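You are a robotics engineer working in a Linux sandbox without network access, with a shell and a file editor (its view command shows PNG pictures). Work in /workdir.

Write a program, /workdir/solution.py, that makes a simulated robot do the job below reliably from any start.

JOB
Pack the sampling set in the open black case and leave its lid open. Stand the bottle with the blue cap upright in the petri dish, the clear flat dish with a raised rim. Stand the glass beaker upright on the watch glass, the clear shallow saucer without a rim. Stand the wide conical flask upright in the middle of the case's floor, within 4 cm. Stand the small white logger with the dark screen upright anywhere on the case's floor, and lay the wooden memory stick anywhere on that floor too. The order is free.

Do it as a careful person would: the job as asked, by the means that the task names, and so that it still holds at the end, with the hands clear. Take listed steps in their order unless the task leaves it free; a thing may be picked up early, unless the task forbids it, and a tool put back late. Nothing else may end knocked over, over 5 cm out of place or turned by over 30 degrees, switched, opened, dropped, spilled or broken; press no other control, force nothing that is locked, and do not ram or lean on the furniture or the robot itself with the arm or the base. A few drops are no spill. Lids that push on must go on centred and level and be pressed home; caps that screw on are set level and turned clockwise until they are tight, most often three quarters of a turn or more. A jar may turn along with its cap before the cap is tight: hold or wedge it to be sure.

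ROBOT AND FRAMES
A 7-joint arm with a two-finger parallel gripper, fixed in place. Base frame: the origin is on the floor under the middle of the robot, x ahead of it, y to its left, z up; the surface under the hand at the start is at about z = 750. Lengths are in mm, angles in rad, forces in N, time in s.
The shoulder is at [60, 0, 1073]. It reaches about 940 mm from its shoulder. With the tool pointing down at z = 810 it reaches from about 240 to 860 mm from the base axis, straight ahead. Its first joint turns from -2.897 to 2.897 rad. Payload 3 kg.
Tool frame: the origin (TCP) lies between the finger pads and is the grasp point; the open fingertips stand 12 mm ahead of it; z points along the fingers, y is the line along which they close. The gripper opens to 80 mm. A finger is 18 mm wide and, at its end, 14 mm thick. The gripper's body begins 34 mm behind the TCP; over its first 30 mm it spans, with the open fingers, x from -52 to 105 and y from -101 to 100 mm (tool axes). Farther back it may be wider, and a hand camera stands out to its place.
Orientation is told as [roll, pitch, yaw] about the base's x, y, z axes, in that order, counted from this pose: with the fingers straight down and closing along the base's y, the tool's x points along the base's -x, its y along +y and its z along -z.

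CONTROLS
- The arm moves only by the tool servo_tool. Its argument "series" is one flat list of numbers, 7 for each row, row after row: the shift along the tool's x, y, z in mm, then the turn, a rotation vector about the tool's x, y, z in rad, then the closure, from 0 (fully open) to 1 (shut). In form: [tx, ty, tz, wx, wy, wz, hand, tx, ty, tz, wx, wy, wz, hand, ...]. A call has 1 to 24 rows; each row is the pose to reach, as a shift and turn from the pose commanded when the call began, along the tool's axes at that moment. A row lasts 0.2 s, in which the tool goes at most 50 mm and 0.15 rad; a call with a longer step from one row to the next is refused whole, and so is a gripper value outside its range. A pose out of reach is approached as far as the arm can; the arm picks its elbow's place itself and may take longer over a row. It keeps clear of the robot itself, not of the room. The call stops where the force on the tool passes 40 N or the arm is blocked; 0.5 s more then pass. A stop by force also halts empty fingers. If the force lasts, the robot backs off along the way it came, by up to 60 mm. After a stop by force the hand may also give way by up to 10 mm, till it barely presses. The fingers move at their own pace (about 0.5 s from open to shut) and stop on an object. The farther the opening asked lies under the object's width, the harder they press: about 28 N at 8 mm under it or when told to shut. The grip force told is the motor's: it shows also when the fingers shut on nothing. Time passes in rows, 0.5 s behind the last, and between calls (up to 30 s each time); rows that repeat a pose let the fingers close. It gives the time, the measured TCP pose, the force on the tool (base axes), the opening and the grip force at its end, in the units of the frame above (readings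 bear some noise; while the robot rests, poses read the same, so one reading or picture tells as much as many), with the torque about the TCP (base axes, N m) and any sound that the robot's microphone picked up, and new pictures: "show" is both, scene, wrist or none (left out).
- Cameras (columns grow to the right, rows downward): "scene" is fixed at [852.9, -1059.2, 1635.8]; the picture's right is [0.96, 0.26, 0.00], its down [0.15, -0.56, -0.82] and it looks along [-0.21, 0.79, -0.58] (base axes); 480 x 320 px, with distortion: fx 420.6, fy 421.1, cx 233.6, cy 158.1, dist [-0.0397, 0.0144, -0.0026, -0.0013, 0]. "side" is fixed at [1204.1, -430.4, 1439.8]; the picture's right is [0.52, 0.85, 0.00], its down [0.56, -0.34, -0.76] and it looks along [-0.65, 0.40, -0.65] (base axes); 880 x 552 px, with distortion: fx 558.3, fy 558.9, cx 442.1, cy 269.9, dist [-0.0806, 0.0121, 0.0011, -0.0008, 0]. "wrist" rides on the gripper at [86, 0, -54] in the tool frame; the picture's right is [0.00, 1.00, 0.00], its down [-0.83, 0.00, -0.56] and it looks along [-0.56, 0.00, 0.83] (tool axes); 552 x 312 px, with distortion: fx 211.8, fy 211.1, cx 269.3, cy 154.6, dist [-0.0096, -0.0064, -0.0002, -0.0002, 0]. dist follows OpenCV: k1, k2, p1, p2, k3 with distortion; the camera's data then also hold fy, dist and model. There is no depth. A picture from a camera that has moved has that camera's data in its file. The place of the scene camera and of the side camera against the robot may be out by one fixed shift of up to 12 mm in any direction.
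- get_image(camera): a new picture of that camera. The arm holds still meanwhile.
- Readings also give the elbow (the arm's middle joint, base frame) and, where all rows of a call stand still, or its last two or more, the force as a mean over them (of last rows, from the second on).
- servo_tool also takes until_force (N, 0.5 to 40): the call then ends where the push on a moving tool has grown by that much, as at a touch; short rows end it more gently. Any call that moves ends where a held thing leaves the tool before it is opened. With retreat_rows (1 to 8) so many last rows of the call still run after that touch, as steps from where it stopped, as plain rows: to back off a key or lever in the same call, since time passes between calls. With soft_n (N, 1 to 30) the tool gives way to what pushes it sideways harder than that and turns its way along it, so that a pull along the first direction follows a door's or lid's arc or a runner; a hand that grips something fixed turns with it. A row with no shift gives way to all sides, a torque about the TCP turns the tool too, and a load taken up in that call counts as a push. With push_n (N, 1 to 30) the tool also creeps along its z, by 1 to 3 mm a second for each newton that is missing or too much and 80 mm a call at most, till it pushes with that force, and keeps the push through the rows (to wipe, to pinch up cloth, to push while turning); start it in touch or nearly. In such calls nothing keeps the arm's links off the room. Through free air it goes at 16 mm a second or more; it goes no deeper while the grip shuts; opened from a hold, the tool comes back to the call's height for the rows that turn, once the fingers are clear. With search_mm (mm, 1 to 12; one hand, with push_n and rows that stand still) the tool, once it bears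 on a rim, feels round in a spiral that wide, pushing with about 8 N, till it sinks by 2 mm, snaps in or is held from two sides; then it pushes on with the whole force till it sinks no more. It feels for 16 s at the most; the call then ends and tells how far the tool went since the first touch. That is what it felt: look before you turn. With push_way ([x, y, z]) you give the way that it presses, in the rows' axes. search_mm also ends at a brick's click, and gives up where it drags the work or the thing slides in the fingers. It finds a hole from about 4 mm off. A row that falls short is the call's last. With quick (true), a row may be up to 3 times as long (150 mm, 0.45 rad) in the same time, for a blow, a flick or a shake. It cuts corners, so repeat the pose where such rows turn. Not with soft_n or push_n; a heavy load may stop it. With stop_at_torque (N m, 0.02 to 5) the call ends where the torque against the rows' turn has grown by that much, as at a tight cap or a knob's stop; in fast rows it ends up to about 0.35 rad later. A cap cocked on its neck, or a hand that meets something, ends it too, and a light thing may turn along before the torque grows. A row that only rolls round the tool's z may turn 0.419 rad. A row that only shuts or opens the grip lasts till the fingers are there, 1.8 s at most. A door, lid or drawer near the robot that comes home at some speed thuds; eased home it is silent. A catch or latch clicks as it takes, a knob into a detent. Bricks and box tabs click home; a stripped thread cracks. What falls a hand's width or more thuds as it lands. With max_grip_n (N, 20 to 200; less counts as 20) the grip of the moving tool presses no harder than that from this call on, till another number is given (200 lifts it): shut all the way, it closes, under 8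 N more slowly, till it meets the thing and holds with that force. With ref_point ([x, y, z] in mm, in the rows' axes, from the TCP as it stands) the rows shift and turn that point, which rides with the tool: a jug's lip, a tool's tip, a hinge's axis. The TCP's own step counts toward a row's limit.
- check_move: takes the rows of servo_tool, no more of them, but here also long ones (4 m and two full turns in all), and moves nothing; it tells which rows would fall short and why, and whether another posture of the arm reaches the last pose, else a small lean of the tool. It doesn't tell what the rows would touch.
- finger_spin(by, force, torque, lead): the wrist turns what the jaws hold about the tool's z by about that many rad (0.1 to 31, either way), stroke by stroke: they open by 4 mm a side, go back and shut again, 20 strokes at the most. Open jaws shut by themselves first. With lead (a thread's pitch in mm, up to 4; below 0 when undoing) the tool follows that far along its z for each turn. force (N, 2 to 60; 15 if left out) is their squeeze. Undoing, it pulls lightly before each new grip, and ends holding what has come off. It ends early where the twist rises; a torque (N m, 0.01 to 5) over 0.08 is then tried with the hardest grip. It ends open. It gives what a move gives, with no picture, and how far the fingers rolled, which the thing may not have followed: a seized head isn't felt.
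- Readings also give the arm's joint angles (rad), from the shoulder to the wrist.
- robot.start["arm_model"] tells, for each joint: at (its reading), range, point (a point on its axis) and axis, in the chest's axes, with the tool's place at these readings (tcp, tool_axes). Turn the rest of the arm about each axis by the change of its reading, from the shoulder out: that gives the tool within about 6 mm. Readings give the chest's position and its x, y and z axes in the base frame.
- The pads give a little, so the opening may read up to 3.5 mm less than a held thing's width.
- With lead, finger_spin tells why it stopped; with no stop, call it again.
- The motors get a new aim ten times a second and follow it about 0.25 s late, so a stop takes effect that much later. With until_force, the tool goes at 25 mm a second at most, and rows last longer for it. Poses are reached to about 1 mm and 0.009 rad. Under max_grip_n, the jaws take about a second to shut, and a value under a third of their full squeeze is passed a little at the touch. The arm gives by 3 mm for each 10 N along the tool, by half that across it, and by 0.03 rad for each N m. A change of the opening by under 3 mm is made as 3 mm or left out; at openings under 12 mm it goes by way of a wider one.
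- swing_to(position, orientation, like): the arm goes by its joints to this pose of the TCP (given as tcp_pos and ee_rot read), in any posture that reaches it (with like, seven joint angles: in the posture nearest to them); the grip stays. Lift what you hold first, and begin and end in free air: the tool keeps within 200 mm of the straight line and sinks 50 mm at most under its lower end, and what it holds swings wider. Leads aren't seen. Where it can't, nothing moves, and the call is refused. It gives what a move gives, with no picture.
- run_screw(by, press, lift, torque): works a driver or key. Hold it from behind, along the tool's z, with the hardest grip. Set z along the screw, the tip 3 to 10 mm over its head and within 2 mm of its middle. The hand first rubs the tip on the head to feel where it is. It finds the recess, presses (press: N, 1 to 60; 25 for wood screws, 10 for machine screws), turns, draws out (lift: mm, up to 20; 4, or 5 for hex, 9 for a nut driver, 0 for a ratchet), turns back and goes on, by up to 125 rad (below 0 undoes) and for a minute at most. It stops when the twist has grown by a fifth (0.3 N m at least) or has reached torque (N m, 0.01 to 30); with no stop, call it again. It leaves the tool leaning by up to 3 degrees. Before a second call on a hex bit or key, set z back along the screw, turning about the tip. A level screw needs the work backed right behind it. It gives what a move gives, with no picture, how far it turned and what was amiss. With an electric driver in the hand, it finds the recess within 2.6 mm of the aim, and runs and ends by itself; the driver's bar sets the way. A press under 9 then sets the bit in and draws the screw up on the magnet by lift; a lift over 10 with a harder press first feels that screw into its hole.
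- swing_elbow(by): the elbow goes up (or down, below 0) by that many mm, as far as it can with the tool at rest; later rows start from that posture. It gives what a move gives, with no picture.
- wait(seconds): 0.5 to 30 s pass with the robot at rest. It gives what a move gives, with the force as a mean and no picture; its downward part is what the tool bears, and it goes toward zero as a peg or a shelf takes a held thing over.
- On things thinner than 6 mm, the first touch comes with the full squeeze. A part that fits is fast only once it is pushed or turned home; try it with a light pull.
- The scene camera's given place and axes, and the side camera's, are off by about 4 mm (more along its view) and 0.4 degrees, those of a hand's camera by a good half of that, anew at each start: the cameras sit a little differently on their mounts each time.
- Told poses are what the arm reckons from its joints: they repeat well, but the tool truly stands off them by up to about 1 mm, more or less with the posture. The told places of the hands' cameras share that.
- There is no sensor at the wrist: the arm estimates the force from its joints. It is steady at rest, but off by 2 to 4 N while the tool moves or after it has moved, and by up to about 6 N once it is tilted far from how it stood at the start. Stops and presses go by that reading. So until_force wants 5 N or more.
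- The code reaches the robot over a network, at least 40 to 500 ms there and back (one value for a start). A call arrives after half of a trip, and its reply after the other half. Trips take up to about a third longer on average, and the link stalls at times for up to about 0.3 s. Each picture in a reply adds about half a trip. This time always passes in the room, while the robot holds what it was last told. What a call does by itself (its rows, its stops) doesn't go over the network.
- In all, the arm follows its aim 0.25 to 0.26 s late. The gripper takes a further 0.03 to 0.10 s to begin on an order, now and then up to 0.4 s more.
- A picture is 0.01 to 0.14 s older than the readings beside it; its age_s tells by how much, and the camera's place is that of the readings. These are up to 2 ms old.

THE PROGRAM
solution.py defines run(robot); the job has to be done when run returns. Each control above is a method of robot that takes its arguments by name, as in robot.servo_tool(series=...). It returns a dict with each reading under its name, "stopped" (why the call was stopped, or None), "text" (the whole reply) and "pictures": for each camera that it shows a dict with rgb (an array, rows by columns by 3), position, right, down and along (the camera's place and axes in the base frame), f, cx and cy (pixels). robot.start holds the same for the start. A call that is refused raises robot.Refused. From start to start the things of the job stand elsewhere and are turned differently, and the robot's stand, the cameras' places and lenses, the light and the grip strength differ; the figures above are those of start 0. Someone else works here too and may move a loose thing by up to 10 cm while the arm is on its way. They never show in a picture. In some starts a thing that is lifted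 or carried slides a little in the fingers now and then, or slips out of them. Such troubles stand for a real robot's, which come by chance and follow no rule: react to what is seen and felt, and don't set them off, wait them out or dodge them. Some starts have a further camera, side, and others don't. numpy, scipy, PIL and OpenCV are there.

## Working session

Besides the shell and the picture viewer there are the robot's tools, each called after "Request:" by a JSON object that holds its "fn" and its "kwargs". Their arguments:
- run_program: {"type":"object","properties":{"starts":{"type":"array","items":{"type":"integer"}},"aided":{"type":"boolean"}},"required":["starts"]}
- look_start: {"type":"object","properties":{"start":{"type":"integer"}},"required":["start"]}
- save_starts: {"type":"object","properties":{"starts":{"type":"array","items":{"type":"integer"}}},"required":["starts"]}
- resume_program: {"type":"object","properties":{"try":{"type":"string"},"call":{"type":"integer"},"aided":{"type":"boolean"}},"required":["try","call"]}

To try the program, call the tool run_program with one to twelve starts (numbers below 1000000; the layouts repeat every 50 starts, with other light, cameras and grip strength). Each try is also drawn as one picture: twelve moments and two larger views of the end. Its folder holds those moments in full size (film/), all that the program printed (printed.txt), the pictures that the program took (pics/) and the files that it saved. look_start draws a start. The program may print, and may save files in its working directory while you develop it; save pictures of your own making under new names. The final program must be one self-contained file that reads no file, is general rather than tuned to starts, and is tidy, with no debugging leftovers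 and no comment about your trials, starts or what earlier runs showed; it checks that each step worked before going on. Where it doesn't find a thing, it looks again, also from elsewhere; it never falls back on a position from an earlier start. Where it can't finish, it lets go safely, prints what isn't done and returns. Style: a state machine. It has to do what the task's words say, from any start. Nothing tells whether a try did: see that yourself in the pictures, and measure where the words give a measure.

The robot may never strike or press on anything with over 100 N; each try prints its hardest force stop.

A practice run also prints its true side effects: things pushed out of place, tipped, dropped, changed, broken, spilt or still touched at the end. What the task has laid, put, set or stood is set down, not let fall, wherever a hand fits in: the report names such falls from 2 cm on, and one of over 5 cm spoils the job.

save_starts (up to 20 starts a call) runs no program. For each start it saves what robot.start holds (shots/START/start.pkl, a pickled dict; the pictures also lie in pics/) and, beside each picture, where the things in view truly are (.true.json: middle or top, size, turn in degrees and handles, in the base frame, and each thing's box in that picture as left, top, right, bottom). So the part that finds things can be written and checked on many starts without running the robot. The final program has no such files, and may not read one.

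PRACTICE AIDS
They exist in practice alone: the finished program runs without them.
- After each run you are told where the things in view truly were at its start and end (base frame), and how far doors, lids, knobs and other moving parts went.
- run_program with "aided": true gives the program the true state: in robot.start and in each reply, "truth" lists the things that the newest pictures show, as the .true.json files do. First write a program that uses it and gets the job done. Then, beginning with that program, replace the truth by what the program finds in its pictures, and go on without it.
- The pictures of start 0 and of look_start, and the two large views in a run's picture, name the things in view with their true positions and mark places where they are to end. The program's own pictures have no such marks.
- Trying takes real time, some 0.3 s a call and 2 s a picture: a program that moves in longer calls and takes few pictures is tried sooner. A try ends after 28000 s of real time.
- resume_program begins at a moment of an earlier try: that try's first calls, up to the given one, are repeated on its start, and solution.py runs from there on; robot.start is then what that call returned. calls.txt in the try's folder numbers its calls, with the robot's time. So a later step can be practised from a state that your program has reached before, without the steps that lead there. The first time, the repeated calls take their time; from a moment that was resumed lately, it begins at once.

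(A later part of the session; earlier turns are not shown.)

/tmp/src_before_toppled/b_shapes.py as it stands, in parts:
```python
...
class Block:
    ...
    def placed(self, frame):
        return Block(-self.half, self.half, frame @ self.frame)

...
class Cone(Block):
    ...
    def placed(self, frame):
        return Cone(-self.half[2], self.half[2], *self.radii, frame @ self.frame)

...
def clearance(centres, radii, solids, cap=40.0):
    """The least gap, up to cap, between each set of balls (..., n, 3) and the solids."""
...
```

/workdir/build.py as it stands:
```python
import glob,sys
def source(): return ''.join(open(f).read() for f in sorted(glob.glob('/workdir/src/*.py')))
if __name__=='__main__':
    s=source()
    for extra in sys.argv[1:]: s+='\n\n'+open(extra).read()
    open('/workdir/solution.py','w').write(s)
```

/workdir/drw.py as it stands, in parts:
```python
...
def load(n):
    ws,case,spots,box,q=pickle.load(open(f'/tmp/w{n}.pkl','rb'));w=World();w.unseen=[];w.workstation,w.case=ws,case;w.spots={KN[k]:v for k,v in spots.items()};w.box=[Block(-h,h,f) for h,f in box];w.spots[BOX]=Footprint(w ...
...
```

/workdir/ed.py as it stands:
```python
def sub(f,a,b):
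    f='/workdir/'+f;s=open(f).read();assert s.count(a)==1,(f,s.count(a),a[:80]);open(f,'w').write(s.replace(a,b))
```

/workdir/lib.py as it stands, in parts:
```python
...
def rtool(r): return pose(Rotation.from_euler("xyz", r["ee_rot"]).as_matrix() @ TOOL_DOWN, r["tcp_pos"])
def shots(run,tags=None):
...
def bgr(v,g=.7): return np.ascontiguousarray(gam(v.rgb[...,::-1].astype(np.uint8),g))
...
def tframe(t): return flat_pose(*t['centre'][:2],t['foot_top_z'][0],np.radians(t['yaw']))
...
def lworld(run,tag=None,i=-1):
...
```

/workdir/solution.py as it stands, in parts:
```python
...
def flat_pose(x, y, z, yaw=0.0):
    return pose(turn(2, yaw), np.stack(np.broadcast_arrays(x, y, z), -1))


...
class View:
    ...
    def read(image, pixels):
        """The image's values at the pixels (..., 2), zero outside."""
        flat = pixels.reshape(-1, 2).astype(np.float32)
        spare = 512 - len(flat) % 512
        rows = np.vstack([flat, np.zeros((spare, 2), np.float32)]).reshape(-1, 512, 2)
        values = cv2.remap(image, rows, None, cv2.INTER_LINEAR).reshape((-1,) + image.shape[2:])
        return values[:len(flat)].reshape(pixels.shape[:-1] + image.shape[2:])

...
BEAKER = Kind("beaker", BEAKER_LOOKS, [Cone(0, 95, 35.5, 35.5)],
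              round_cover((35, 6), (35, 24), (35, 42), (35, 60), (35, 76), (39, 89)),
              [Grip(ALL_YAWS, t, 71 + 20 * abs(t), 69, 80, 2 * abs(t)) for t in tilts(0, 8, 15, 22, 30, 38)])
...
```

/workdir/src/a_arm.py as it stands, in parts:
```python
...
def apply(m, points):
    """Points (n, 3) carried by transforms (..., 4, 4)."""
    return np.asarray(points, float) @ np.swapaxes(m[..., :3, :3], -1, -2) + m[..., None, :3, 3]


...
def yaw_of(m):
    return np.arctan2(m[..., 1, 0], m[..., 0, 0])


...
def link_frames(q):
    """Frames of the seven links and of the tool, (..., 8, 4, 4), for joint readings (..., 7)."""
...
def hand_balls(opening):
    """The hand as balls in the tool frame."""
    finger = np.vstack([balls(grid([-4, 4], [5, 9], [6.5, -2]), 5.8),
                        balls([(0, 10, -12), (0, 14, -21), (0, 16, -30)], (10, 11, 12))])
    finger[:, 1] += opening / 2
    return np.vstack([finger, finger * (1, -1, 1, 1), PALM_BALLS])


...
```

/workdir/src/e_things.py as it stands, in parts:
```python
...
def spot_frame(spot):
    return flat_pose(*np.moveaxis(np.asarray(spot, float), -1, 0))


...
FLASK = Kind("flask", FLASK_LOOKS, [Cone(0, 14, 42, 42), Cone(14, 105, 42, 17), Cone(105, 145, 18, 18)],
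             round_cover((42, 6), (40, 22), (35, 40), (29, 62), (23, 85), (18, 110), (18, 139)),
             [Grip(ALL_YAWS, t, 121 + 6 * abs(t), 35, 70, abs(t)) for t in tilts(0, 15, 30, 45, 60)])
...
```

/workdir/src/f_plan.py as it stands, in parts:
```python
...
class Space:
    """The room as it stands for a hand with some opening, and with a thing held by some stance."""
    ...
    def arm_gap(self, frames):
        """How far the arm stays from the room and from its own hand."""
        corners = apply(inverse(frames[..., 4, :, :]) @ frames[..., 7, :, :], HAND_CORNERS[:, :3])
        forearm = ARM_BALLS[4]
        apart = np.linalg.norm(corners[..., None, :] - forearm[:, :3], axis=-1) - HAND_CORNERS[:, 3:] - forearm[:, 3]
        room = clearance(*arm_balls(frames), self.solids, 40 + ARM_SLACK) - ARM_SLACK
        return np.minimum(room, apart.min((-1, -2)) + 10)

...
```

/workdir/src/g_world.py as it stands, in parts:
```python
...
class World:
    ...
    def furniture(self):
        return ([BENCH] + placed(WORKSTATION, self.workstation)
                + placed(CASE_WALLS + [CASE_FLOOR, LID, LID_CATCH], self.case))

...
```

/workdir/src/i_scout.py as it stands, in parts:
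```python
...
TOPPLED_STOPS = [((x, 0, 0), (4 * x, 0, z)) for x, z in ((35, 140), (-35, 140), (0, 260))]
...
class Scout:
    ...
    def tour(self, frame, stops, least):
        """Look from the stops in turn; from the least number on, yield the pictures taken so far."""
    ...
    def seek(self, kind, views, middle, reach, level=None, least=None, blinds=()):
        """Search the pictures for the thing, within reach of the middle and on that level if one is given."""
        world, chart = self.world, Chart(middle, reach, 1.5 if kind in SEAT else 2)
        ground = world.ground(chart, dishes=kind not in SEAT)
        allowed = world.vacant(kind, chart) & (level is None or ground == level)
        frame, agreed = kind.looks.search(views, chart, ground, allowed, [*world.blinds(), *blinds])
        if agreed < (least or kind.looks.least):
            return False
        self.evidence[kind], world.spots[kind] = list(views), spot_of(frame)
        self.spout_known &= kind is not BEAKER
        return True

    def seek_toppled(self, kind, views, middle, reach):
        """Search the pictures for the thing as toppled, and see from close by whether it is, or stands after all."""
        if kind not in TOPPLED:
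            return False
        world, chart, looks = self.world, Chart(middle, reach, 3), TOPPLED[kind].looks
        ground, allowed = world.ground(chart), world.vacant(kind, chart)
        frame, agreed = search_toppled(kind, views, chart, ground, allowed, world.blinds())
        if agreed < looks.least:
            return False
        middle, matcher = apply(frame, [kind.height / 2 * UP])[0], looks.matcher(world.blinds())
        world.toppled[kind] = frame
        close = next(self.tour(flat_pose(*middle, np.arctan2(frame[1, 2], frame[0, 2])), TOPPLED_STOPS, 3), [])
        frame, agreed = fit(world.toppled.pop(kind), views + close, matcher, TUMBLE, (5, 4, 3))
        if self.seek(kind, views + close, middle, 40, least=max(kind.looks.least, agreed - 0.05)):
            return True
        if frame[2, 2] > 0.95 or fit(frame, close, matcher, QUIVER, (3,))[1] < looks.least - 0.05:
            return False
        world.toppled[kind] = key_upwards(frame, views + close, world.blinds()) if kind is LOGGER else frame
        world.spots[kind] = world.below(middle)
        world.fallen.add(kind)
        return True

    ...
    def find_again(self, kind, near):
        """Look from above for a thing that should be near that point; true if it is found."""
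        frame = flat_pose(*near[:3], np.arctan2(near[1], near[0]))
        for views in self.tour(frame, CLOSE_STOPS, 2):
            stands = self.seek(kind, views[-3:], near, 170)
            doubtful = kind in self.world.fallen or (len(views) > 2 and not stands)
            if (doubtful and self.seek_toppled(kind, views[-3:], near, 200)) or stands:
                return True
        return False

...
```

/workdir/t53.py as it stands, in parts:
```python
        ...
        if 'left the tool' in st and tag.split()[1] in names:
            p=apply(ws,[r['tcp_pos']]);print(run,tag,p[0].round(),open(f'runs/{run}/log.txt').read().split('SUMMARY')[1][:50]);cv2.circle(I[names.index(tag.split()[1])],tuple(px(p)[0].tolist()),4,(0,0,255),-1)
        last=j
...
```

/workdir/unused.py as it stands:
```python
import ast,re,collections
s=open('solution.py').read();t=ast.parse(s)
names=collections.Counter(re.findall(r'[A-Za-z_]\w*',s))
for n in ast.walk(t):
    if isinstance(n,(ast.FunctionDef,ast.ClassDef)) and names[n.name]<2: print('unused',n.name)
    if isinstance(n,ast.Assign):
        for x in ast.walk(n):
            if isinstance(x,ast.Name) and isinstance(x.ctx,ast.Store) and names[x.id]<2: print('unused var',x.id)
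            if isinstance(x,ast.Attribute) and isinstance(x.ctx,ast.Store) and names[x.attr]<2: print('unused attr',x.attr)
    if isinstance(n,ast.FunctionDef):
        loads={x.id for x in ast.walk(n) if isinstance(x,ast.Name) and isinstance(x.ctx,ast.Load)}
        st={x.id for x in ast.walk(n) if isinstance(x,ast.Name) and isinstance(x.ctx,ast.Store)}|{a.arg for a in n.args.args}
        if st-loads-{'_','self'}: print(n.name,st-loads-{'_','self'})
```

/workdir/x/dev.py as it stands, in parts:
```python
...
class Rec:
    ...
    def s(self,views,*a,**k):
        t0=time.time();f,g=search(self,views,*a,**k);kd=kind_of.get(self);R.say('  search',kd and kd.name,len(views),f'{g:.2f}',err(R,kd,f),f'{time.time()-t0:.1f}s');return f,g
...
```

```bash
cd /workdir && cat src/e_toppled.py src/h_robot.py src/e_things.py
```

```text
# ---------------------------------------------------------------- things that have toppled

def dark_line(scale):
    return lambda p: (np.minimum(slid(p, -5), slid(p, 5)) - p) / scale


def pitched(*degrees):
    return turn(1, np.radians(degrees))


def steep_grips(yaws, height, width, opening, back, least=35, cost=0.0):
    return [Grip(yaws, t, height, width, opening, cost, back * t) for t in tilts(*range(least, 90, 10))]


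# The turns in which a toppled thing may have come to rest, its looks then, and the grips by which it is stood up.
Toppled = namedtuple("Toppled", "turns looks grips")
TOPPLED = {
    BOTTLE: Toppled(pitched(90, 45, 68, 110),
                    Looks([], 2, 0.43, BOTTLE_LOOKS.parts[0],
                          (body(lathe((33, 2), (34, 6), (34, 88), (19, 111))), "tone", any_step(0.08))),
                    steep_grips(ALONG, 80, 69, 80, 4.5, 75) + steep_grips(ALONG, 129, 47, 76, 3, cost=4)),
    BEAKER: Toppled(pitched(88.5, 70, 108),
                    Looks([], 2, 0.42, (body(lathe((34, 0.5), (35.5, 95))), "tone", any_step(0.04)),
                          (hoop(34.5, 94, 10), "tone", line(0.04)), (hoop(33.5, 1.5, 40), "tone", dark_line(0.07))),
                    steep_grips(ALONG, 85, 69, 80, 4.5)),
    FLASK: Toppled(pitched(99, 76, 120),
                   Looks([], 2, 0.44, (body(lathe((41.5, 0), (41.2, 8.5), (19, 100))), "tone", any_step(0.04)),
                         (hoop(16.2, 143, 24), "tone", line(0.05)), (hoop(40.5, 1.5, 32), "tone", line(0.06))),
                   steep_grips(ALONG, 126, 35, 70, 2)),
    LOGGER: Toppled([*turn(0, [QUARTER, -QUARTER]), *pitched(90, 0)], Looks([], 2, 0.6, *LOGGER_LOOKS.parts),
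                    steep_grips(ACROSS, 55, 68, 75, 5) + steep_grips(ALONG, 57, 28, 45, 16)),
}


def resting(kind, rot):
    """The frame of a thing so turned that lies with its middle over the origin."""
    middle, lowest = rot @ (kind.height / 2 * UP), (kind.cover[:, :3] @ rot[2] - kind.cover[:, 3]).min()
    return pose(rot, (-middle[0], -middle[1], -lowest))


def edge_ways(views, chart, level, solids):
    """In each cell on that level, the way in which the pictures' edges run, as a complex number of twice its angle."""
    total, sights = 0, 0.5
    for view in views:
        flat, seen = chart.lay(view, view.tone, level, solids)
        dy, dx = np.gradient(flat)
        seen = cv2.erode(seen, np.ones((3, 3)))
        ways = blur(np.dstack([dy * dy - dx * dx, -2 * dx * dy, dx * dx + dy * dy]), 0.8)
        total, sights = total + seen * (ways[..., 0] + 1j * ways[..., 1]) / (ways[..., 2] + 2e-4), sights + seen
    return total / sights


def toppled_guesses(looks, lay, layers, chart, ground, allowed):
    """The level frames in which the outlines of a thing that lies that way run most like the layers' edges."""
    points, along = np.concatenate([shape(lay, 300 * UP) for shape, _, _ in looks.parts], 1)[:2]
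    levels, found = np.clip(np.round(points[:, 2] / 8), 0, len(layers) - 1), []
    for yaw in np.radians(np.arange(0, 360, 10)):
        turned, ways = points @ turn(2, yaw).T, ((along[:, 0] - 1j * along[:, 1]) * np.exp(-1j * yaw)) ** 2
        score = sum((votes * way).real for k in np.unique(levels)
                    for votes, way in zip(chart.shifts(layers[int(k)], turned[levels == k]), ways[levels == k]))
        found += [(value, flat_pose(*chart.xy[at], ground[at], yaw))
                  for at, value in chart.peaks(score * allowed, 3, 25)]
    return [frame for _, frame in distinct(found, 15, 0.3, 10)]


def search_toppled(kind, views, chart, ground, allowed, solids):
    """The thing's own frame where it best fits the views as toppled, and how well."""
    looks, fits = TOPPLED[kind].looks, []
    layers = [edge_ways(views, chart, ground + z, solids) for z in range(0, 112, 8)]
    for rot in TOPPLED[kind].turns:
        lay = resting(kind, rot)
        matcher, guesses = looks.laid(lay).matcher(solids), toppled_guesses(looks, lay, layers, chart, ground, allowed)
        level = [fit(guess, views, matcher, LEVEL, (7, 4, 3)) for guess in guesses]
        for agreed, frame in distinct([f[::-1] for f in level], 5, 0.1, 3):
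            leaning, better = fit(frame, views, matcher, TUMBLE, (7, 5, 4, 3))
            fits += [(frame @ lay, agreed), (leaning @ lay, better - 0.05)]
    return max(fits, key=lambda f: f[1])


def key_mark(frame, view, solids):
    """How plainly the picture shows the logger's key on the top of that frame; below 0 if it shows a bare end."""
    points = apply(frame, grid(np.arange(-20, 21), np.arange(-8, 9), [76.5]))
    tone, sight = view.read(view.tone, view.project(points)).reshape(41, 17), view.eye - points.mean(0)
    tone = tone - tone.mean(0) - tone.mean(1, keepdims=True)
    worth = max(unit(sight) @ frame[:3, 2] - 0.3, 0) / (sight @ sight) * view.sees(points, solids).all()
    return worth * ((blur(tone, 1.2) - blur(tone, 4))[8:-8].std() - 0.006)


def key_upwards(frame, views, solids):
    """The toppled logger's frame, turned end for end if its key shows at the other end."""
    frames = [frame, frame @ pose(turn(1, np.pi), 76 * UP)]
    return max(frames, key=lambda f: sum(key_mark(f, view, solids) for view in views))


# ---------------------------------------------------------------- driving the robot

class Arm:
    """The robot's controls, with the last readings and the pose and opening last asked for."""

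    def __init__(self, robot):
        self.robot, self.reading = robot, robot.start
        self.aim, self.asked = self.tool, FULL_OPENING
        self.mount = camera_mount(robot.start["pictures"]["wrist"], self.joints, self.tool, self.opening)

    @property
    def joints(self):
        return np.array(self.reading["joint angles"])

    @property
    def opening(self):
        return self.reading["opening"]

    @property
    def tool(self):
        return pose(Rotation.from_euler("xyz", self.reading["ee_rot"]).as_matrix() @ TOOL_DOWN, self.reading["tcp_pos"])

    @property
    def stance(self):
        return stance_of(self.aim)

    def note(self, reply, aim):
        """Take in a move's reply; true if the tool got where it was sent."""
        self.reading = reply
        arrived = not reply["stopped"] and np.linalg.norm(self.tool[:3, 3] - aim[:3, 3]) < 5
        self.aim = aim if arrived else self.tool
        return arrived

    def swing(self, postures):
        """Go by the joints through the postures; false if that was cut short."""
        for joints in postures:
            goal = tool_pose(joints)
            angles = Rotation.from_matrix(goal[:3, :3] @ TOOL_DOWN).as_euler("xyz")
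            try:
                arrived = self.note(self.robot.swing_to(position=goal[:3, 3].tolist(), orientation=angles.tolist(),
                                                        like=joints.tolist()), goal)
            except self.robot.Refused:
                arrived = self.slide(*[(tool, 25) for tool in tool_pose(segment(self.joints, joints, 9)[1:])])
            if not arrived or np.abs(self.joints - joints).max() > 0.5:
                return False
        return True

    def slide(self, *legs, **options):
        """Go straight through legs of (stance or pose, mm a row); false if that was cut short."""
        poses = [self.aim]
        for goal, pace in legs:
            goal = stance_pose(goal) if goal.ndim == 1 else goal
            way = inverse(poses[-1]) @ goal
            count = int(max(np.linalg.norm(way[:3, 3]) / pace, np.linalg.norm(rotvec(way[:3, :3])) / 0.08) + 0.999)
            first = poses[-1]
            poses += [between(first, goal, (k + 1) / count) for k in range(count)]
        poses = poses[1:] or poses
        for chunk in range(0, len(poses), 24):
            steps = inverse(self.aim) @ np.array(poses[chunk:chunk + 24])
            closure = np.full(len(steps), 1 - self.asked / FULL_OPENING)
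            series = np.column_stack([steps[:, :3, 3], rotvec(steps[:, :3, :3]), closure])
            if not self.note(self.robot.servo_tool(series=series.ravel().tolist(), **options), self.aim @ steps[-1]):
                return False
        return True

    def jaws(self, opening):
        if opening != self.asked:
            self.asked = opening
            self.slide()

    def views_in(self, reply):
        return [View(picture, self.joints, self.opening, self.tool @ self.mount if camera == "wrist" else None)
                for camera, picture in reply["pictures"].items()]

    def view(self):
        return self.views_in(self.robot.get_image(camera="wrist"))[0]


# ---------------------------------------------------------------- the things and how they are held

def stance_pose(stance):
    """Tool poses for stances: rows of x, y, z, yaw and tilt."""
    return pose(tool_axes(stance[..., 3], stance[..., 4]), stance[..., :3])


def stance_of(tool):
    yaw = np.arctan2(-tool[..., 0, 1], tool[..., 1, 1])
    along = (turn(2, -yaw) @ tool[..., :3, 2:3])[..., 0]
    return np.concatenate([tool[..., :3, 3], np.stack([yaw, np.arctan2(-along[..., 0], -along[..., 2])], -1)], -1)


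def stance_at(spot, grip):
    """The stances that take things at spots (x, y, z, yaw) by grips, which are stances in their frames."""
    spot, grip = np.asarray(spot, float), np.asarray(grip, float)
    at = spot[..., :3] + (turn(2, spot[..., 3]) @ grip[..., :3, None])[..., 0]
    return np.concatenate([at, np.stack(np.broadcast_arrays(spot[..., 3] + grip[..., 3], grip[..., 4]), -1)], -1)


def spot_frame(spot):
    return flat_pose(*np.moveaxis(np.asarray(spot, float), -1, 0))


def spot_of(frame):
    return np.array([*frame[:3, 3], yaw_of(frame)])


def shifted(stance, shift):
    shift = np.asarray(shift, float)
    return stance + np.concatenate([shift, np.zeros(shift.shape[:-1] + (stance.shape[-1] - 3,))], -1)


def backed_off(stance, distance):
    return shifted(stance, -distance * stance_pose(stance)[..., :3, 2])


class Grip:
    """One way to hold a thing: the stances that do it, the width held and how much it is disliked."""

    def __init__(self, yaws, tilt, height, width, opening, cost, back=0.0):
        yaws = np.asarray(yaws, float)
        self.stances = np.column_stack([back * np.cos(yaws), back * np.sin(yaws), np.full(len(yaws), height),
                                        yaws, np.full(len(yaws), tilt)])
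        self.width, self.opening, self.cost = width, opening, cost


class Kind:
    """A thing's looks, its shape as solids and as balls in the frame of its foot, and its grips."""

    def __init__(self, name, looks, solids, cover=None, grips=()):
        self.name, self.looks, self.solids, self.cover = name, looks, solids, cover
        self.radius, self.height = solids[0].half[:2].min(), solids[-1].frame[2, 3] + solids[-1].half[2]
        self.grips = [g for g in grips if clearance(
            apply(stance_pose(g.stances[:1]), PALM_BALLS[:, :3]), PALM_BALLS[:, 3], solids)[0] > 3]


def round_cover(*rings):
    """Balls that line a round thing, ring by ring of radius and height."""
    return np.vstack([balls(ring(r - 6, z, 16 if r > 25 else 8), 6) for r, z in rings])


def block_cover(half_x, half_y, height, radius):
    steps = [np.linspace(low + radius, high - radius, int((high - low) / (3 * radius)) + 2)
             for low, high in ((-half_x, half_x), (-half_y, half_y), (0, height))]
    return balls(np.unique(grid(*steps), axis=0), radius + 0.5)


ALL_YAWS = np.radians(np.arange(0, 360, 15))
ALONG, ACROSS = np.array([0, np.pi]), np.array([QUARTER, -QUARTER])


def tilts(*degrees):
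    return np.radians(sorted({sign * d for d in degrees for sign in (1, -1)}))


BOTTLE = Kind("bottle", BOTTLE_LOOKS, [Cone(0, 100, 35, 35), Cone(100, 116, 35, 22), Cone(116, 142, 23.5, 23.5)],
              round_cover((35, 6), (35, 24), (35, 42), (35, 60), (35, 78), (35, 96), (23.5, 122), (23.5, 136)),
              [Grip(ALL_YAWS, t, 130, 47, 76, abs(t)) for t in tilts(0, 10, 20, 30, 45, 60)])
BEAKER = Kind("beaker", BEAKER_LOOKS, [Cone(0, 95, 35.5, 35.5)],
              round_cover((35, 6), (35, 24), (35, 42), (35, 60), (35, 76), (39, 89)),
              [Grip(ALL_YAWS, t, 71 + 20 * abs(t), 69, 80, 2 * abs(t)) for t in tilts(0, 8, 15, 22, 30, 38)])
FLASK = Kind("flask", FLASK_LOOKS, [Cone(0, 14, 42, 42), Cone(14, 105, 42, 17), Cone(105, 145, 18, 18)],
             round_cover((42, 6), (40, 22), (35, 40), (29, 62), (23, 85), (18, 110), (18, 139)),
             [Grip(ALL_YAWS, t, 121 + 6 * abs(t), 35, 70, abs(t)) for t in tilts(0, 15, 30, 45, 60)])
LOGGER_TILTS = tilts(0, 15, 30, 42, 52, 62, 72)
LOGGER = Kind("logger", LOGGER_LOOKS, [Block((-34, -14, 0), (34, 14, 70)), Block((-26, -14, 70), (26, 14, 78))],
              block_cover(34, 14, 76, 6),
              [Grip(ALONG, t, 52 + 5 * abs(t), 28, 60, abs(t), np.clip(22 * t, -17, 17)) for t in LOGGER_TILTS]
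              + [Grip(ACROSS, t, 55, 68, 80, 0.7 + abs(t)) for t in LOGGER_TILTS])
STICK = Kind("wooden memory stick", STICK_LOOKS, [Block((-10.5, -32, 0), (10.5, 32, 10))],
             block_cover(10.5, 32, 10, 4.5),
             [Grip(yaws, t, 1.5 + 12 * np.cos(t) + 8 * abs(np.sin(t)), width, opening, cost + abs(t), back)
              for yaws, width, opening, cost, back in (
                  (ACROSS, 21, 40, 0, 0), (ACROSS, 21, 29, 0.6, 0), (ACROSS, 21, 29, 1, 20), (ACROSS, 21, 29, 1, -20),
                  (ALONG, 64, 78, 3, 0))
              for t in tilts(0, 12, 24, 36, 48)])
WHITE_STICK = Kind("white memory stick", WHITE_STICK_LOOKS, [Block((-9.5, -22.5, 0), (9.5, 22.5, 8))])
PETRI = Kind("petri dish", PETRI_LOOKS, [Cone(0, 14, 44, 44)])
WATCH_GLASS = Kind("watch glass", WATCH_GLASS_LOOKS, [Cone(0, 13, 40, 40)])
BOX = Kind("black box", None, [Block((-76, -27, 0), (76, 27, 87))], block_cover(76, 27, 87, 9),
           [Grip(ALONG, t, 70, 50, 80, abs(t)) for t in tilts(0, 15, 30)])

PACKING_ORDER = [STICK, LOGGER, BEAKER, BOTTLE, FLASK]
DISH_FOR = {BOTTLE: PETRI, BEAKER: WATCH_GLASS}
SEAT = {PETRI: 4.0, WATCH_GLASS: 9.0}
```

```bash
cd /workdir && cat > t435.py <<'E'
from lib import *
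run='036_start435'
log=pickle.load(open(f'runs/{run}/log.pkl','rb'))
S=shots(run)
for n in (135,203):
    r=log[n][2];tool=rtool(r);J=np.array(r['joint angles'])
    print(n,log[n][1],r['tcp_pos'],r['ee_rot'],r['force'],r['wrist_torque'])
    sh=[s for s in S if s['n']<n][-1];T=sh['all']
    W=pickle.load(open(f'runs/{run}/worlds.pkl','rb'));i=max(k for k,x in enumerate(W) if x['n']<=n)
    w,d=lworld(run,None,i)
    cov=hand_balls(80)
    P=apply(tool,cov[:,:3])
    t=T['conical flask'];print('flask',t['centre'],'gap',clearance(P[None],cov[:,3],placed(FLASK.solids,tframe(t))))
    for k,sp in w.spots.items():
        if k is not FLASK: print(k.name,sp,clearance(P[None],cov[:,3],placed(k.solids,spot_frame(sp))))
    print('furn',clearance(P[None],cov[:,3],w.furniture()), 'arm',Space(w.furniture(),80).arm_gap(link_frames(J)))
    print('case',w.case[:3,3],np.degrees(yaw_of(w.case)))
V=[s for s in S if s['n'] in (122,124,126,130,141,192,194,198,209)]
im=[bgr(s['view']) for s in V]
cv2.imwrite('t.png',np.vstack([np.hstack(im[i:i+3]) for i in (0,3,6)]))
E
python t435.py
```

```text
135 {'position': [609.7802523135621, 7.575395629086955, 833.3463303729764], 'orientation': [-0.0016648375001220295, 1.2410083032762182, -1.6340084485337343], 'like': [-0.3190676531409675, 0.6766283696040417, 0.0076485039812096145, 1.9532682780069848, 1.1900717147477466, 1.3991297429090537, 0.5039347666109291]} [612.5, 7.7, 898.8] [-0.033, 1.24, -1.66] [0.6, 2.6, 3.7] [-0.18, 0.5, -0.24]
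flask [553.0, -28.0, 822.0] gap [0.06]
bottle [681.85 136.44 758.     0.1 ] [40.]
beaker [502.49 168.55 763.     1.93] [40.]
logger [674.81 256.56 754.     1.4 ] [40.]
wooden memory stick [549.72 292.81 754.     1.92] [40.]
white memory stick [423.96 768.93 846.     0.35] [40.]
black box [748.44 317.42 790.58  -1.61] [40.]
watch glass [502.12 166.93 754.     0.  ] [40.]
petri dish [681.59 138.48 754.     0.  ] [40.]
furn [40.] arm 40.0
case [602.57 219.37 750.  ] 170.60472676182334
203 {'position': [607.7581530123856, 8.41209999737157, 837.0683965519859], 'orientation': [-0.001664837124551788, 1.2410083037701245, -1.6370808993308605], 'like': [-0.3189728089020891, 0.6624922050625429, 0.007841199918681343, 1.9673706007273193, 1.1928959139926694, 1.3975688013240295, 0.5045862331138649]} [611.5, 7.8, 901.8] [0.051, 1.251, -1.583] [0.5, 1.8, 5.3] [-0.03, 0.03, -0.13]
flask [638.0, -14.0, 822.0] gap [1.8]
bottle [681.85 136.44 758.     0.1 ] [40.]
beaker [502.49 168.55 763.     1.93] [40.]
logger [674.81 256.56 754.     1.4 ] [40.]
wooden memory stick [549.72 292.81 754.     1.92] [40.]
white memory stick [423.96 768.93 846.     0.35] [40.]
black box [748.44 317.42 790.58  -1.61] [40.]
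watch glass [502.12 166.93 754.     0.  ] [40.]
petri dish [681.59 138.48 754.     0.  ] [40.]
furn [40.] arm 40.0
case [602.57 219.37 750.  ] 170.60472676182334
```

View /workdir/t.png

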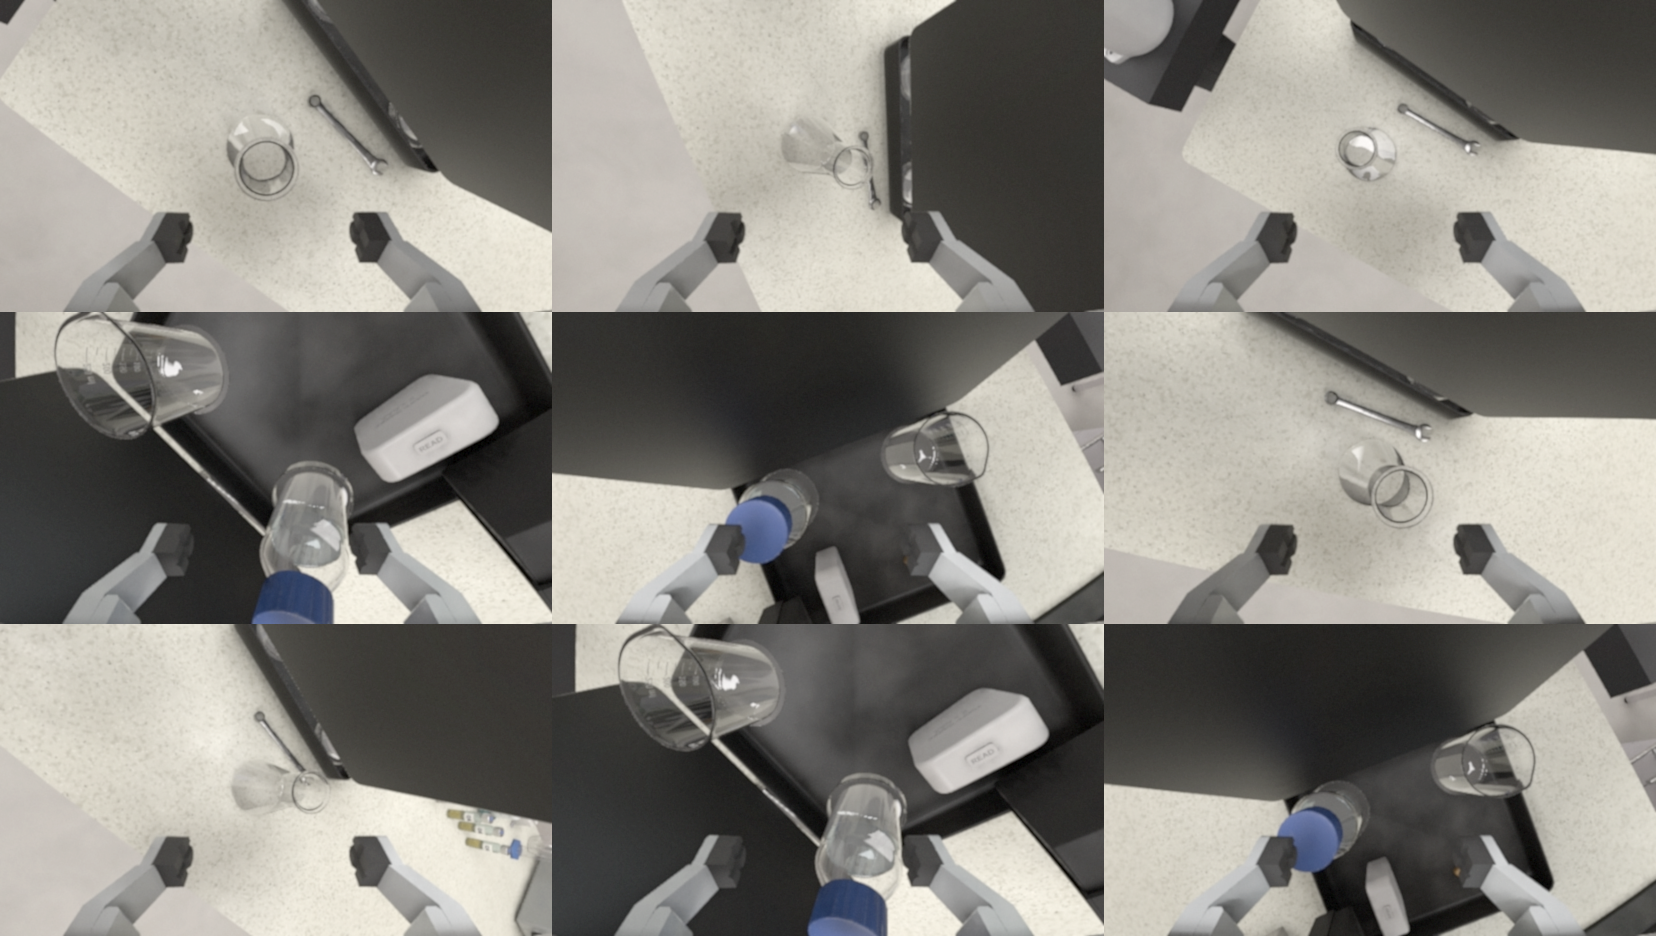

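```bash
cd /workdir; for f in runs/0{2[5-9],3[0-9]}*/log.txt; do grep -H -B1 "^  toppled" $f | grep -v "^--" | sed 's#runs/##; s#/log.txt##' | paste - - | cut -c1-220; done | awk '{print}' | grep -E "toppled [a-z]+ 0\.(4[2-9]|[5-9])" | head -80
```

```text
028_start13-  search logger 2 0.38 e[-359.6   27.5] z245 y40 1.1s	028_start13:  toppled logger 0.54 e[-365.6 -103.5  137.4] t92/90 1s
028_start13-  search logger 3 0.42 e[-176.3   11.4] z139 y-129 1.1s	028_start13:  toppled logger 0.60 e[-352.  -196.   119.3] t92/90 2s
028_start13-  search logger 3 0.44 e[-176.2  -39. ] z139 y-129 1.1s	028_start13:  toppled logger 0.57 e[-172.6   42.4  142.5] t101/90 2s
028_start13-  search logger 3 0.29 e[-176.   -42.2] z139 y51 1.1s	028_start13:  toppled logger 0.52 e[-420.5 -185.2  150.4] t71/90 2s
028_start13-  search logger 3 0.31 e[-205.6 -126.4] z139 y-155 1.3s	028_start13:  toppled logger 0.56 e[-279.2 -208.3  143.5] t90/90 2s
028_start13-  search logger 3 0.29 e[-129.3 -249.5] z139 y143 1.1s	028_start13:  toppled logger 0.58 e[-429.3 -196.2  126.6] t105/90 2s
028_start13-  search flask 2 0.23 e[ 12.5 258.3] z44 0.2s	028_start13:  toppled flask 0.53 e[-1.4  1.2  1.7] t99/99 2s
028_start14-  search beaker 2 0.30 e[ 57.6 228.2] z39 0.1s	028_start14:  toppled beaker 0.64 e[ 0.3  0.2 -0.2] t93/89 2s
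028_start14-  search beaker 2 0.30 e[  44.  -127.4] z7 0.2s	028_start14:  toppled beaker 0.47 e[-2.1  1.2  2.9] t88/87 2s
028_start14-  search flask 2 0.27 e[132.6  93.7] z10 0.2s	028_start14:  toppled flask 0.44 e[-49.4  43.5 -11.5] t104/84 2s
028_start14-  search flask 3 0.45 e[201.1 152.6] z-3 0.3s	028_start14:  toppled flask 0.53 e[-1.1 -1.7 -2.9] t83/84 2s
028_start19-  search logger 2 0.36 e[114.3 177.8] z80 y152 0.8s	028_start19:  toppled logger 0.88 e[-1.   0.3 -1.5] t90/90 1s
028_start19-  search bottle 2 0.14 e[-8.6 28.3] z4 0.2s	028_start19:  toppled bottle 0.54 e[ 1.9 -0.8  0. ] t90/90 2s
028_start23-  search logger 2 0.19 e[132.7 129.7] z-4 y-102 0.9s	028_start23:  toppled logger 0.92 e[ 1.  -0.1  0.5] t90/90 1s
028_start23-  search beaker 2 0.35 e[139.8 102.2] z39 0.1s	028_start23:  toppled beaker 0.45 e[0.7 0.9 4.9] t88/89 2s
028_start3-  search logger 2 0.44 e[-1.   0.1] z0 y-98 0.9s	028_start3:  toppled logger 0.87 e[0.5 0.3 0.5] t90/90 1s
028_start3-  search beaker 2 0.28 e[138.4 276.5] z30 0.2s	028_start3:  toppled beaker 0.52 e[-1.   1.4  1.9] t88/90 2s
028_start3-  search logger 3 0.19 e[ 70.1 145. ] z0 y-176 1.1s	028_start3:  toppled logger 0.50 e[ 0.6 -0.1 -3.5] t90/0 2s
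028_start3-  search logger 3 0.21 e[ 64.5 144.8] z0 y40 1.1s	028_start3:  toppled logger 0.54 e[222.4 152.  -25.6] t97/0 2s
028_start3-  search logger 3 0.22 e[ 65.1 129.7] z0 y132 1.2s	028_start3:  toppled logger 0.55 e[219.5 152.  -23.2] t98/0 2s
028_start3-  search logger 3 0.19 e[ 38.1 130.4] z0 y-175 1.1s	028_start3:  toppled logger 0.48 e[-1.3  0.  -3.5] t90/0 2s
028_start8-  search logger 2 0.27 e[ -68.7 -134.7] z-4 y75 1.0s	028_start8:  toppled logger 0.87 e[-1.1 -0.2  0.5] t90/90 1s
028_start8-  search flask 2 0.34 e[-230.1  186.9] z39 0.2s	028_start8:  toppled flask 0.65 e[-0.6  0.3  1.7] t99/99 2s
029_start281-  search logger 2 0.88 e[-0.2 -0.6] z-0 y0 0.6s	029_start281:  toppled logger 0.87 e[-0.3 -0.7  0.5] t0/0 1s
032_start312-  search logger 2 0.88 e[-0.   0.1] z-0 y180 0.6s	032_start312:  toppled logger 0.88 e[-0.   0.   0.5] t0/0 2s
032_start312-  search beaker 2 0.79 e[-1.1 -1.7] z0 0.1s	032_start312:  toppled beaker 0.53 e[-60.  216.   -4.8] t89/0 2s
036_start435-  search flask 3 0.55 e[-0.8 -0.3] z0 0.3s	036_start435:  toppled flask 0.45 e[ 63.  149.2 -28. ] t75/0 2s
036_start435-  search flask 2 0.54 e[-1.7 -0.9] z0 0.2s	036_start435:  toppled flask 0.44 e[-21.4 124.4 -24. ] t74/0 2s
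036_start435-  search flask 3 0.58 e[-1.1 -0.9] z0 0.4s	036_start435:  toppled flask 0.43 e[-21.7 127.5 -29.3] t75/0 2s
036_start435-  search flask 2 0.61 e[-0.7 -0.7] z0 0.2s	036_start435:  toppled flask 0.46 e[-23.6 136.  -24.2] t77/0 2s
```

```bash
cd /workdir && cat src/d_looks.py | sed -n 1,138p; grep -n "def fit" -A45 src/c_view.py
```

```text
# ---------------------------------------------------------------- how the things look

def body(corners, count=48):
    return lambda frame, eye: outline(apply(frame, corners), eye, count)


def hoop(radius, z, count=48):
    return lambda frame, eye: ring_edges(frame, radius, z, count)


def front(corners, count=32):
    """The outline of a face that shows only from the frame's -y."""
    def edges(frame, eye):
        facing = unit(frame[:3, 3] - eye) @ frame[:3, 1] > 0.25
        return outline(apply(frame, corners), eye, count) if facing else np.zeros((3, 0, 3))
    return edges


def patch_clue(layer, low, high, z, radius):
    """Where a patch of that radius, z over the ground, is high in one of the view's layers."""
    def clue(view, chart, ground, solids):
        flat, seen = chart.lay(view, np.clip((getattr(view, layer) - low) / (high - low), 0, 1), ground + z, solids)
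        sigma = radius / 2 / chart.cell
        return blur(flat, sigma) - 0.6 * blur(flat, 3 * sigma), seen
    return clue


def ring_clue(radius, z, contrast, scale):
    """Where a ring of that radius, z over the ground, stands out by some contrast across it."""
    def clue(view, chart, ground, solids):
        fine = chart.cell * view.focal[0] / max(view.eye[2] - np.median(ground) - z, 60)
        flat, seen = chart.lay(view, blur(view.tone, 0.45 * fine + 0.1), ground + z, solids)
        seen = cv2.erode(seen, np.ones((5, 5)))
        bands = [chart.shifts(flat, ring(radius + step, 0, 32)) for step in (-4, 0, 4)]
        masks = chart.shifts(seen, ring(radius, 0, 32))
        total = sum(np.clip(contrast(*band) / scale, 0, 1) * mask for *band, mask in zip(*bands, masks))
        return blur(total / (sum(masks) + 4), 0.7), sum(masks) / 32
    return clue


class Looks:
    """Clues to where a thing may be, the turns worth trying, the least fit, and its parts: edges, layer, response."""

    def __init__(self, clues, turns, least, *parts):
        self.clues, self.least, self.parts = clues, least, parts
        self.yaws = np.arange(turns) * 2 * np.pi / turns
        self.freedom = LEVEL if turns > 1 else SLIDE
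        self.in_case = self

    def set_in_case(self, least, *parts):
        """Give another least fit, and other parts if any, for the thing as it shows against the black case."""
        self.in_case = Looks([], len(self.yaws), least, *(parts or self.parts))

    def matcher(self, solids=()):
        return lambda view, frame, reach: [
            Match(view, shape(frame, view.eye), getattr(view, layer), response, reach, solids)
            for shape, layer, response in self.parts]

    def laid(self, lay):
        """These looks for a thing whose own frame lies that way in the frame that is fitted."""
        return Looks([], 2, self.least, *[(lambda frame, eye, shape=shape: shape(frame @ lay, eye), *rest)
                                          for shape, *rest in self.parts])

    def refit(self, frame, views, solids=(), reaches=(5, 3)):
        return fit(frame, views, self.matcher(solids), self.freedom, reaches)

    def search(self, views, chart, ground, allowed, solids=(), count=9):
        """The frame on the ground's allowed cells that fits the views best, and how well."""
        clues = [clue(view, chart, ground, solids) for clue in self.clues for view in views]
        score = sum(value * seen for value, seen in clues) / (sum(seen for _, seen in clues) + 0.5)
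        solids = [s for s in solids if any(s.hides(v.eye, chart.points(ground + 9)[::8, ::8]).any() for v in views)]

        def refitted(frame, reaches):
            looks = self.in_case if 1 < frame[2, 3] - BENCH_Z < 20 else self
            frame, agreed = looks.refit(frame, views, solids, reaches)
            return frame, agreed + self.least - looks.least

        fits = [refitted(flat_pose(*chart.xy[at], ground[at], yaw), (5, 3) if len(self.yaws) == 1 else (9, 6))
                for at, _ in chart.peaks(score * allowed, count, 18) for yaw in self.yaws]
        fits = [refitted(frame, (5, 3)) for _, frame in distinct([f[::-1] for f in fits], 3, 0.1, 3)]
        return max(fits, key=lambda f: f[1])


def lathe(*rings):
    return np.vstack([ring(radius, z) for radius, z in rings])


def upright_slab(half_x, half_z, radius, z, *ys):
    return rounded(half_x, half_z, radius, *ys)[:, [0, 2, 1]] + z * UP


def spout_yaw(frame, views):
    """The way in which the beaker's rim bulges."""
    score, steps = np.zeros(72), np.arange(72)
    for view in views:
        circles = np.array([apply(frame, ring(radius, 94, 72)) for radius in np.arange(28, 45, 0.5)])
        tone = view.read(blur(view.tone, 0.6), view.project(circles))
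        lines = ridge(tone[:-12], tone[6:-6], tone[12:]).clip(0) * view.sees(circles[16])
        rim = median_filter(lines[:11].argmax(0), 15, mode="wrap")
        for k, bulge in ((-2, 3), (-1, 6), (0, 8), (1, 6), (2, 3)):
            score += np.roll((lines[rim + bulge, steps] - lines[rim, steps]) / (lines.max(0) + 0.05), k)
    return yaw_of(frame) + np.radians(5 * np.argmax(score))


def lighter_inside(inner, middle, outer):
    return np.maximum(inner, middle) - outer


def unlike_inside(inner, middle, outer):
    return np.abs(inner - outer)


BOTTLE_LOOKS = Looks([patch_clue("blue", 0.15, 0.35, 135, 22)], 1, 0.55,
                     (body(lathe((23.3, 116), (23.3, 141.3))), "blue", step_down(0.2)),
                     (body(lathe((34, 1), (35, 6), (35, 96)), 24), "tone", any_step(0.06)))
BEAKER_LOOKS = Looks([ring_clue(34.5, 94, ridge, 0.07)], 1, 0.55, (hoop(34.1, 93.3), "tone", line(0.08)),
                     (body(lathe((33.5, 0.5), (35.3, 88)), 24), "tone", any_step(0.06)))
FLASK_LOOKS = Looks([ring_clue(16.2, 143, ridge, 0.06), ring_clue(41.5, 3, unlike_inside, 0.05)], 1, 0.55,
                    (hoop(16.2, 143, 32), "tone", line(0.06)),
                    (body(lathe((41.5, 0), (41.2, 8.5), (19, 100)), 32), "tone", any_step(0.05)))
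LOGGER_LOOKS = Looks([patch_clue("tone", 0.55, 0.8, 74, 14)], 12, 0.55,
                     (body(upright_slab(34, 37.3, 12, 38, -13.5, 13.5)), "tone", any_step(0.11)),
                     (front(upright_slab(30, 34, 9.5, 38, -14)), "tone", step_up(0.2)))
STICK_LOOKS = Looks([patch_clue("wood", 0.15, 0.35, 8, 12)], 12, 0.5,
                    (body(rounded(11, 26.3, 3, 1.5, 9.5) - (0, 6.3, 0), 40), "wood", step_down(0.2)),
                    (body(grid([-6, 6], [20, 32], [3, 7]), 10), "tone", step_down(0.15)))
WHITE_STICK_LOOKS = Looks([patch_clue("tone", 0.55, 0.8, 7, 10)], 12, 0.62,
                          (body(rounded(9.5, 16.5, 3, 1.5, 7) - (0, 6, 0), 36), "tone", step_down(0.2)),
                          (body(grid([-6, 6], [10.5, 22.5], [2, 6]), 10), "tone", step_down(0.15)))
PETRI_LOOKS = Looks([ring_clue(44, 10, lighter_inside, 0.03)], 1, 0.35,
                    (body(lathe((44.3, 1.5), (44, 14))), "tone", step_down(0.03)), (hoop(43.5, 13), "tone", line(0.03)))
WATCH_GLASS_LOOKS = Looks([ring_clue(38.5, 11, lighter_inside, 0.03)], 1, 0.4,
                          (hoop(40, 11.2), "tone", step_down(0.03)))
BOTTLE_LOOKS.set_in_case(0.38)
BEAKER_LOOKS.set_in_case(0.56, (body(lathe((33.5, 0.5), (35.3, 88), (35.5, 95)), 60), "tone", any_step(0.05)))
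FLASK_LOOKS.set_in_case(0.51)
283:def fit(frame, views, matcher, freedom, reaches):
284-    """Fit a model's frame to the views; also the share of its seen edge points that then agree."""
285-    free = np.flatnonzero(freedom)
286-    for reach in reaches:
287-        matches = [m for view in views for m in matcher(view, frame, reach)]
288-        weight = np.concatenate([m.weight for m in matches] + [[]])
289-        if weight.sum() < 3:
290-            return frame, 0.0
291-
292-        def change(step):
293-            return nudge(frame, np.bincount(free, step, 6))
294-
295-        def misses(step):
296-            return np.concatenate([m.misses(change(step)) for m in matches])
297-
298-        step = robust_step(misses, weight, np.array(freedom)[free], max(0.6, reach / 5))
299-        agreed = (weight * (np.abs(misses(step)) < 1.2)).sum() / (len(weight) + 10)
300-        frame = change(step) @ frame
301-    return frame, float(agreed)
302-
303-
304-PAD_CORNER = (10.0, 8.73, -5.4)
305-
306-
307-def camera_mount(picture, joints, tool, opening):
308-    """The hand camera's pose in the tool frame, set right by the edges of the dark finger pads."""
309-    view = View(picture, joints, opening, told_frame(picture))
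310-    view.free[:] = 1
311-    x, y, z = PAD_CORNER
312-    run = np.linspace(2.5, 14, 7)
313-    rows = np.array([row for side in (1, -1) for d in run for row in (
314-        (x, side * (opening / 2 + y), z + d, 0, 0, 1, 0, side, 0),
315-        (x - d, side * (opening / 2 + y), z, 1, 0, 0, 0, side, 0))])
316-    edges = apply(tool, rows[:, :3]), rows[:, 3:6] @ tool[:3, :3].T, rows[:, 6:] @ tool[:3, :3].T
317-    told, fits = view.frame, []
318-    for offset in grid([-7, 0, 7], [-7, 0, 7], [-18, -9, 0, 9, 18]):
319-        view.frame = told @ pose(at=offset)
320-        for reach in (14, 8, 4, 3):
321-            match = Match(view, edges, view.grey, step_up(0.2), reach)
322-            step = robust_step(lambda s: match.misses(inverse(nudge(view.frame, s))),
323-                               match.weight, (2, 2, 4, 0.004, 0.004, 0.004), max(0.5, reach / 6))
324-            view.frame = nudge(view.frame, step) @ view.frame
325-        fits.append(((match.weight / (1 + match.misses() ** 2)).mean() - np.linalg.norm(offset) / 300, view.frame))
326-    return inverse(tool) @ max(fits, key=lambda f: f[0])[1]
```

```bash
cd /workdir && cp -r src bak/src_036 && cat > e.py <<'E'
from ed import sub
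f='src/i_scout.py'
sub(f,'''        """Search the pictures for the thing, within reach of the middle and on that level if one is given."""
''','''        """How well the pictures show the thing within reach of the middle, on that level if given; 0 if too poorly."""
''')
sub(f,'''        if agreed < (least or kind.looks.least):
            return False
''','''        if agreed < (least or kind.looks.least):
            return 0.0
''')
sub(f,'''        self.spout_known &= kind is not BEAKER
        return True

    def seek_toppled(self, kind, views, middle, reach):
        """Search the pictures for the thing as toppled, and see from close by whether it is, or stands after all."""
''','''        self.spout_known &= kind is not BEAKER
        return agreed

    def seek_toppled(self, kind, views, middle, reach, stands=0.0):
        """Search the pictures for the thing as toppled, and see from close by whether it is, or stands after all.

        If it has been seen standing, it must show about as well toppled, and the hand keeps clear of both places.
        """
''')
sub(f,'''        if agreed < looks.least:
            return False
        middle, matcher''','''        if agreed < max(looks.least, stands - 0.05):
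            return False
        middle, matcher''')
sub(f,'''        world.toppled[kind] = frame
        close = next(self.tour(flat_pose(*middle, np.arctan2(frame[1, 2], frame[0, 2])), TOPPLED_STOPS, 3), [])
''','''        world.toppled[kind] = frame
        world.unseen = placed(kind.solids, spot_frame(world.spots[kind])) if stands else []
        close = next(self.tour(flat_pose(*middle, np.arctan2(frame[1, 2], frame[0, 2])), TOPPLED_STOPS, 3), [])
        world.unseen = []
''')
sub(f,"self.seek_toppled(kind, views[-3:], near, 200)) or stands","self.seek_toppled(kind, views[-3:], near, 200, stands)) or stands")
E
python e.py && grep -n "self.seek(\|scout.seek(" src/*.py && python build.py && python unused.py; awk 'length>120' solution.py | head; python -c "import ast;ast.parse(open('solution.py').read())"; grep -n "pickle\|open(\|truth" solution.py; wc -l solution.py; grep -n "def placed" -A4 src/*.py
```

```text
src/i_scout.py:106:        if self.seek(kind, views + close, middle, 40, least=max(kind.looks.least, agreed - 0.05)):
src/i_scout.py:117:        return all([kind in self.world.spots or self.seek(kind, *where) for kind in kinds])
src/i_scout.py:131:                self.seek(WHITE_STICK, *where)
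src/i_scout.py:153:            self.seek(WATCH_GLASS, *where, least=0.7)
src/i_scout.py:163:            stands = self.seek(kind, views[-3:], near, 170)
src/i_scout.py:177:                if self.seek(kind, *where) and self.find_again(kind, world.spots.pop(kind)):
src/i_scout.py:188:            self.seek(dish, views, world.case[:2, 3], 180, FLOOR_LEVEL, max(0.45, agreed + 0.18), blinds)
unlike_inside {'middle'}
2379 solution.py
src/b_shapes.py:13:    def placed(self, frame):
src/b_shapes.py-14-        return Block(-self.half, self.half, frame @ self.frame)
src/b_shapes.py-15-
src/b_shapes.py-16-    def local(self, points):
src/b_shapes.py-17-        return (points - self.frame[:3, 3]) @ self.frame[:3, :3]
--
src/b_shapes.py:43:    def placed(self, frame):
src/b_shapes.py-44-        return Cone(-self.half[2], self.half[2], *self.radii, frame @ self.frame)
src/b_shapes.py-45-
src/b_shapes.py-46-    def distance(self, points):
src/b_shapes.py-47-        p = self.local(points)
--
src/b_shapes.py:58:def placed(solids, frame):
src/b_shapes.py-59-    return [s.placed(frame) for s in solids]
src/b_shapes.py-60-
src/b_shapes.py-61-
src/b_shapes.py-62-def above(solids, level):
```

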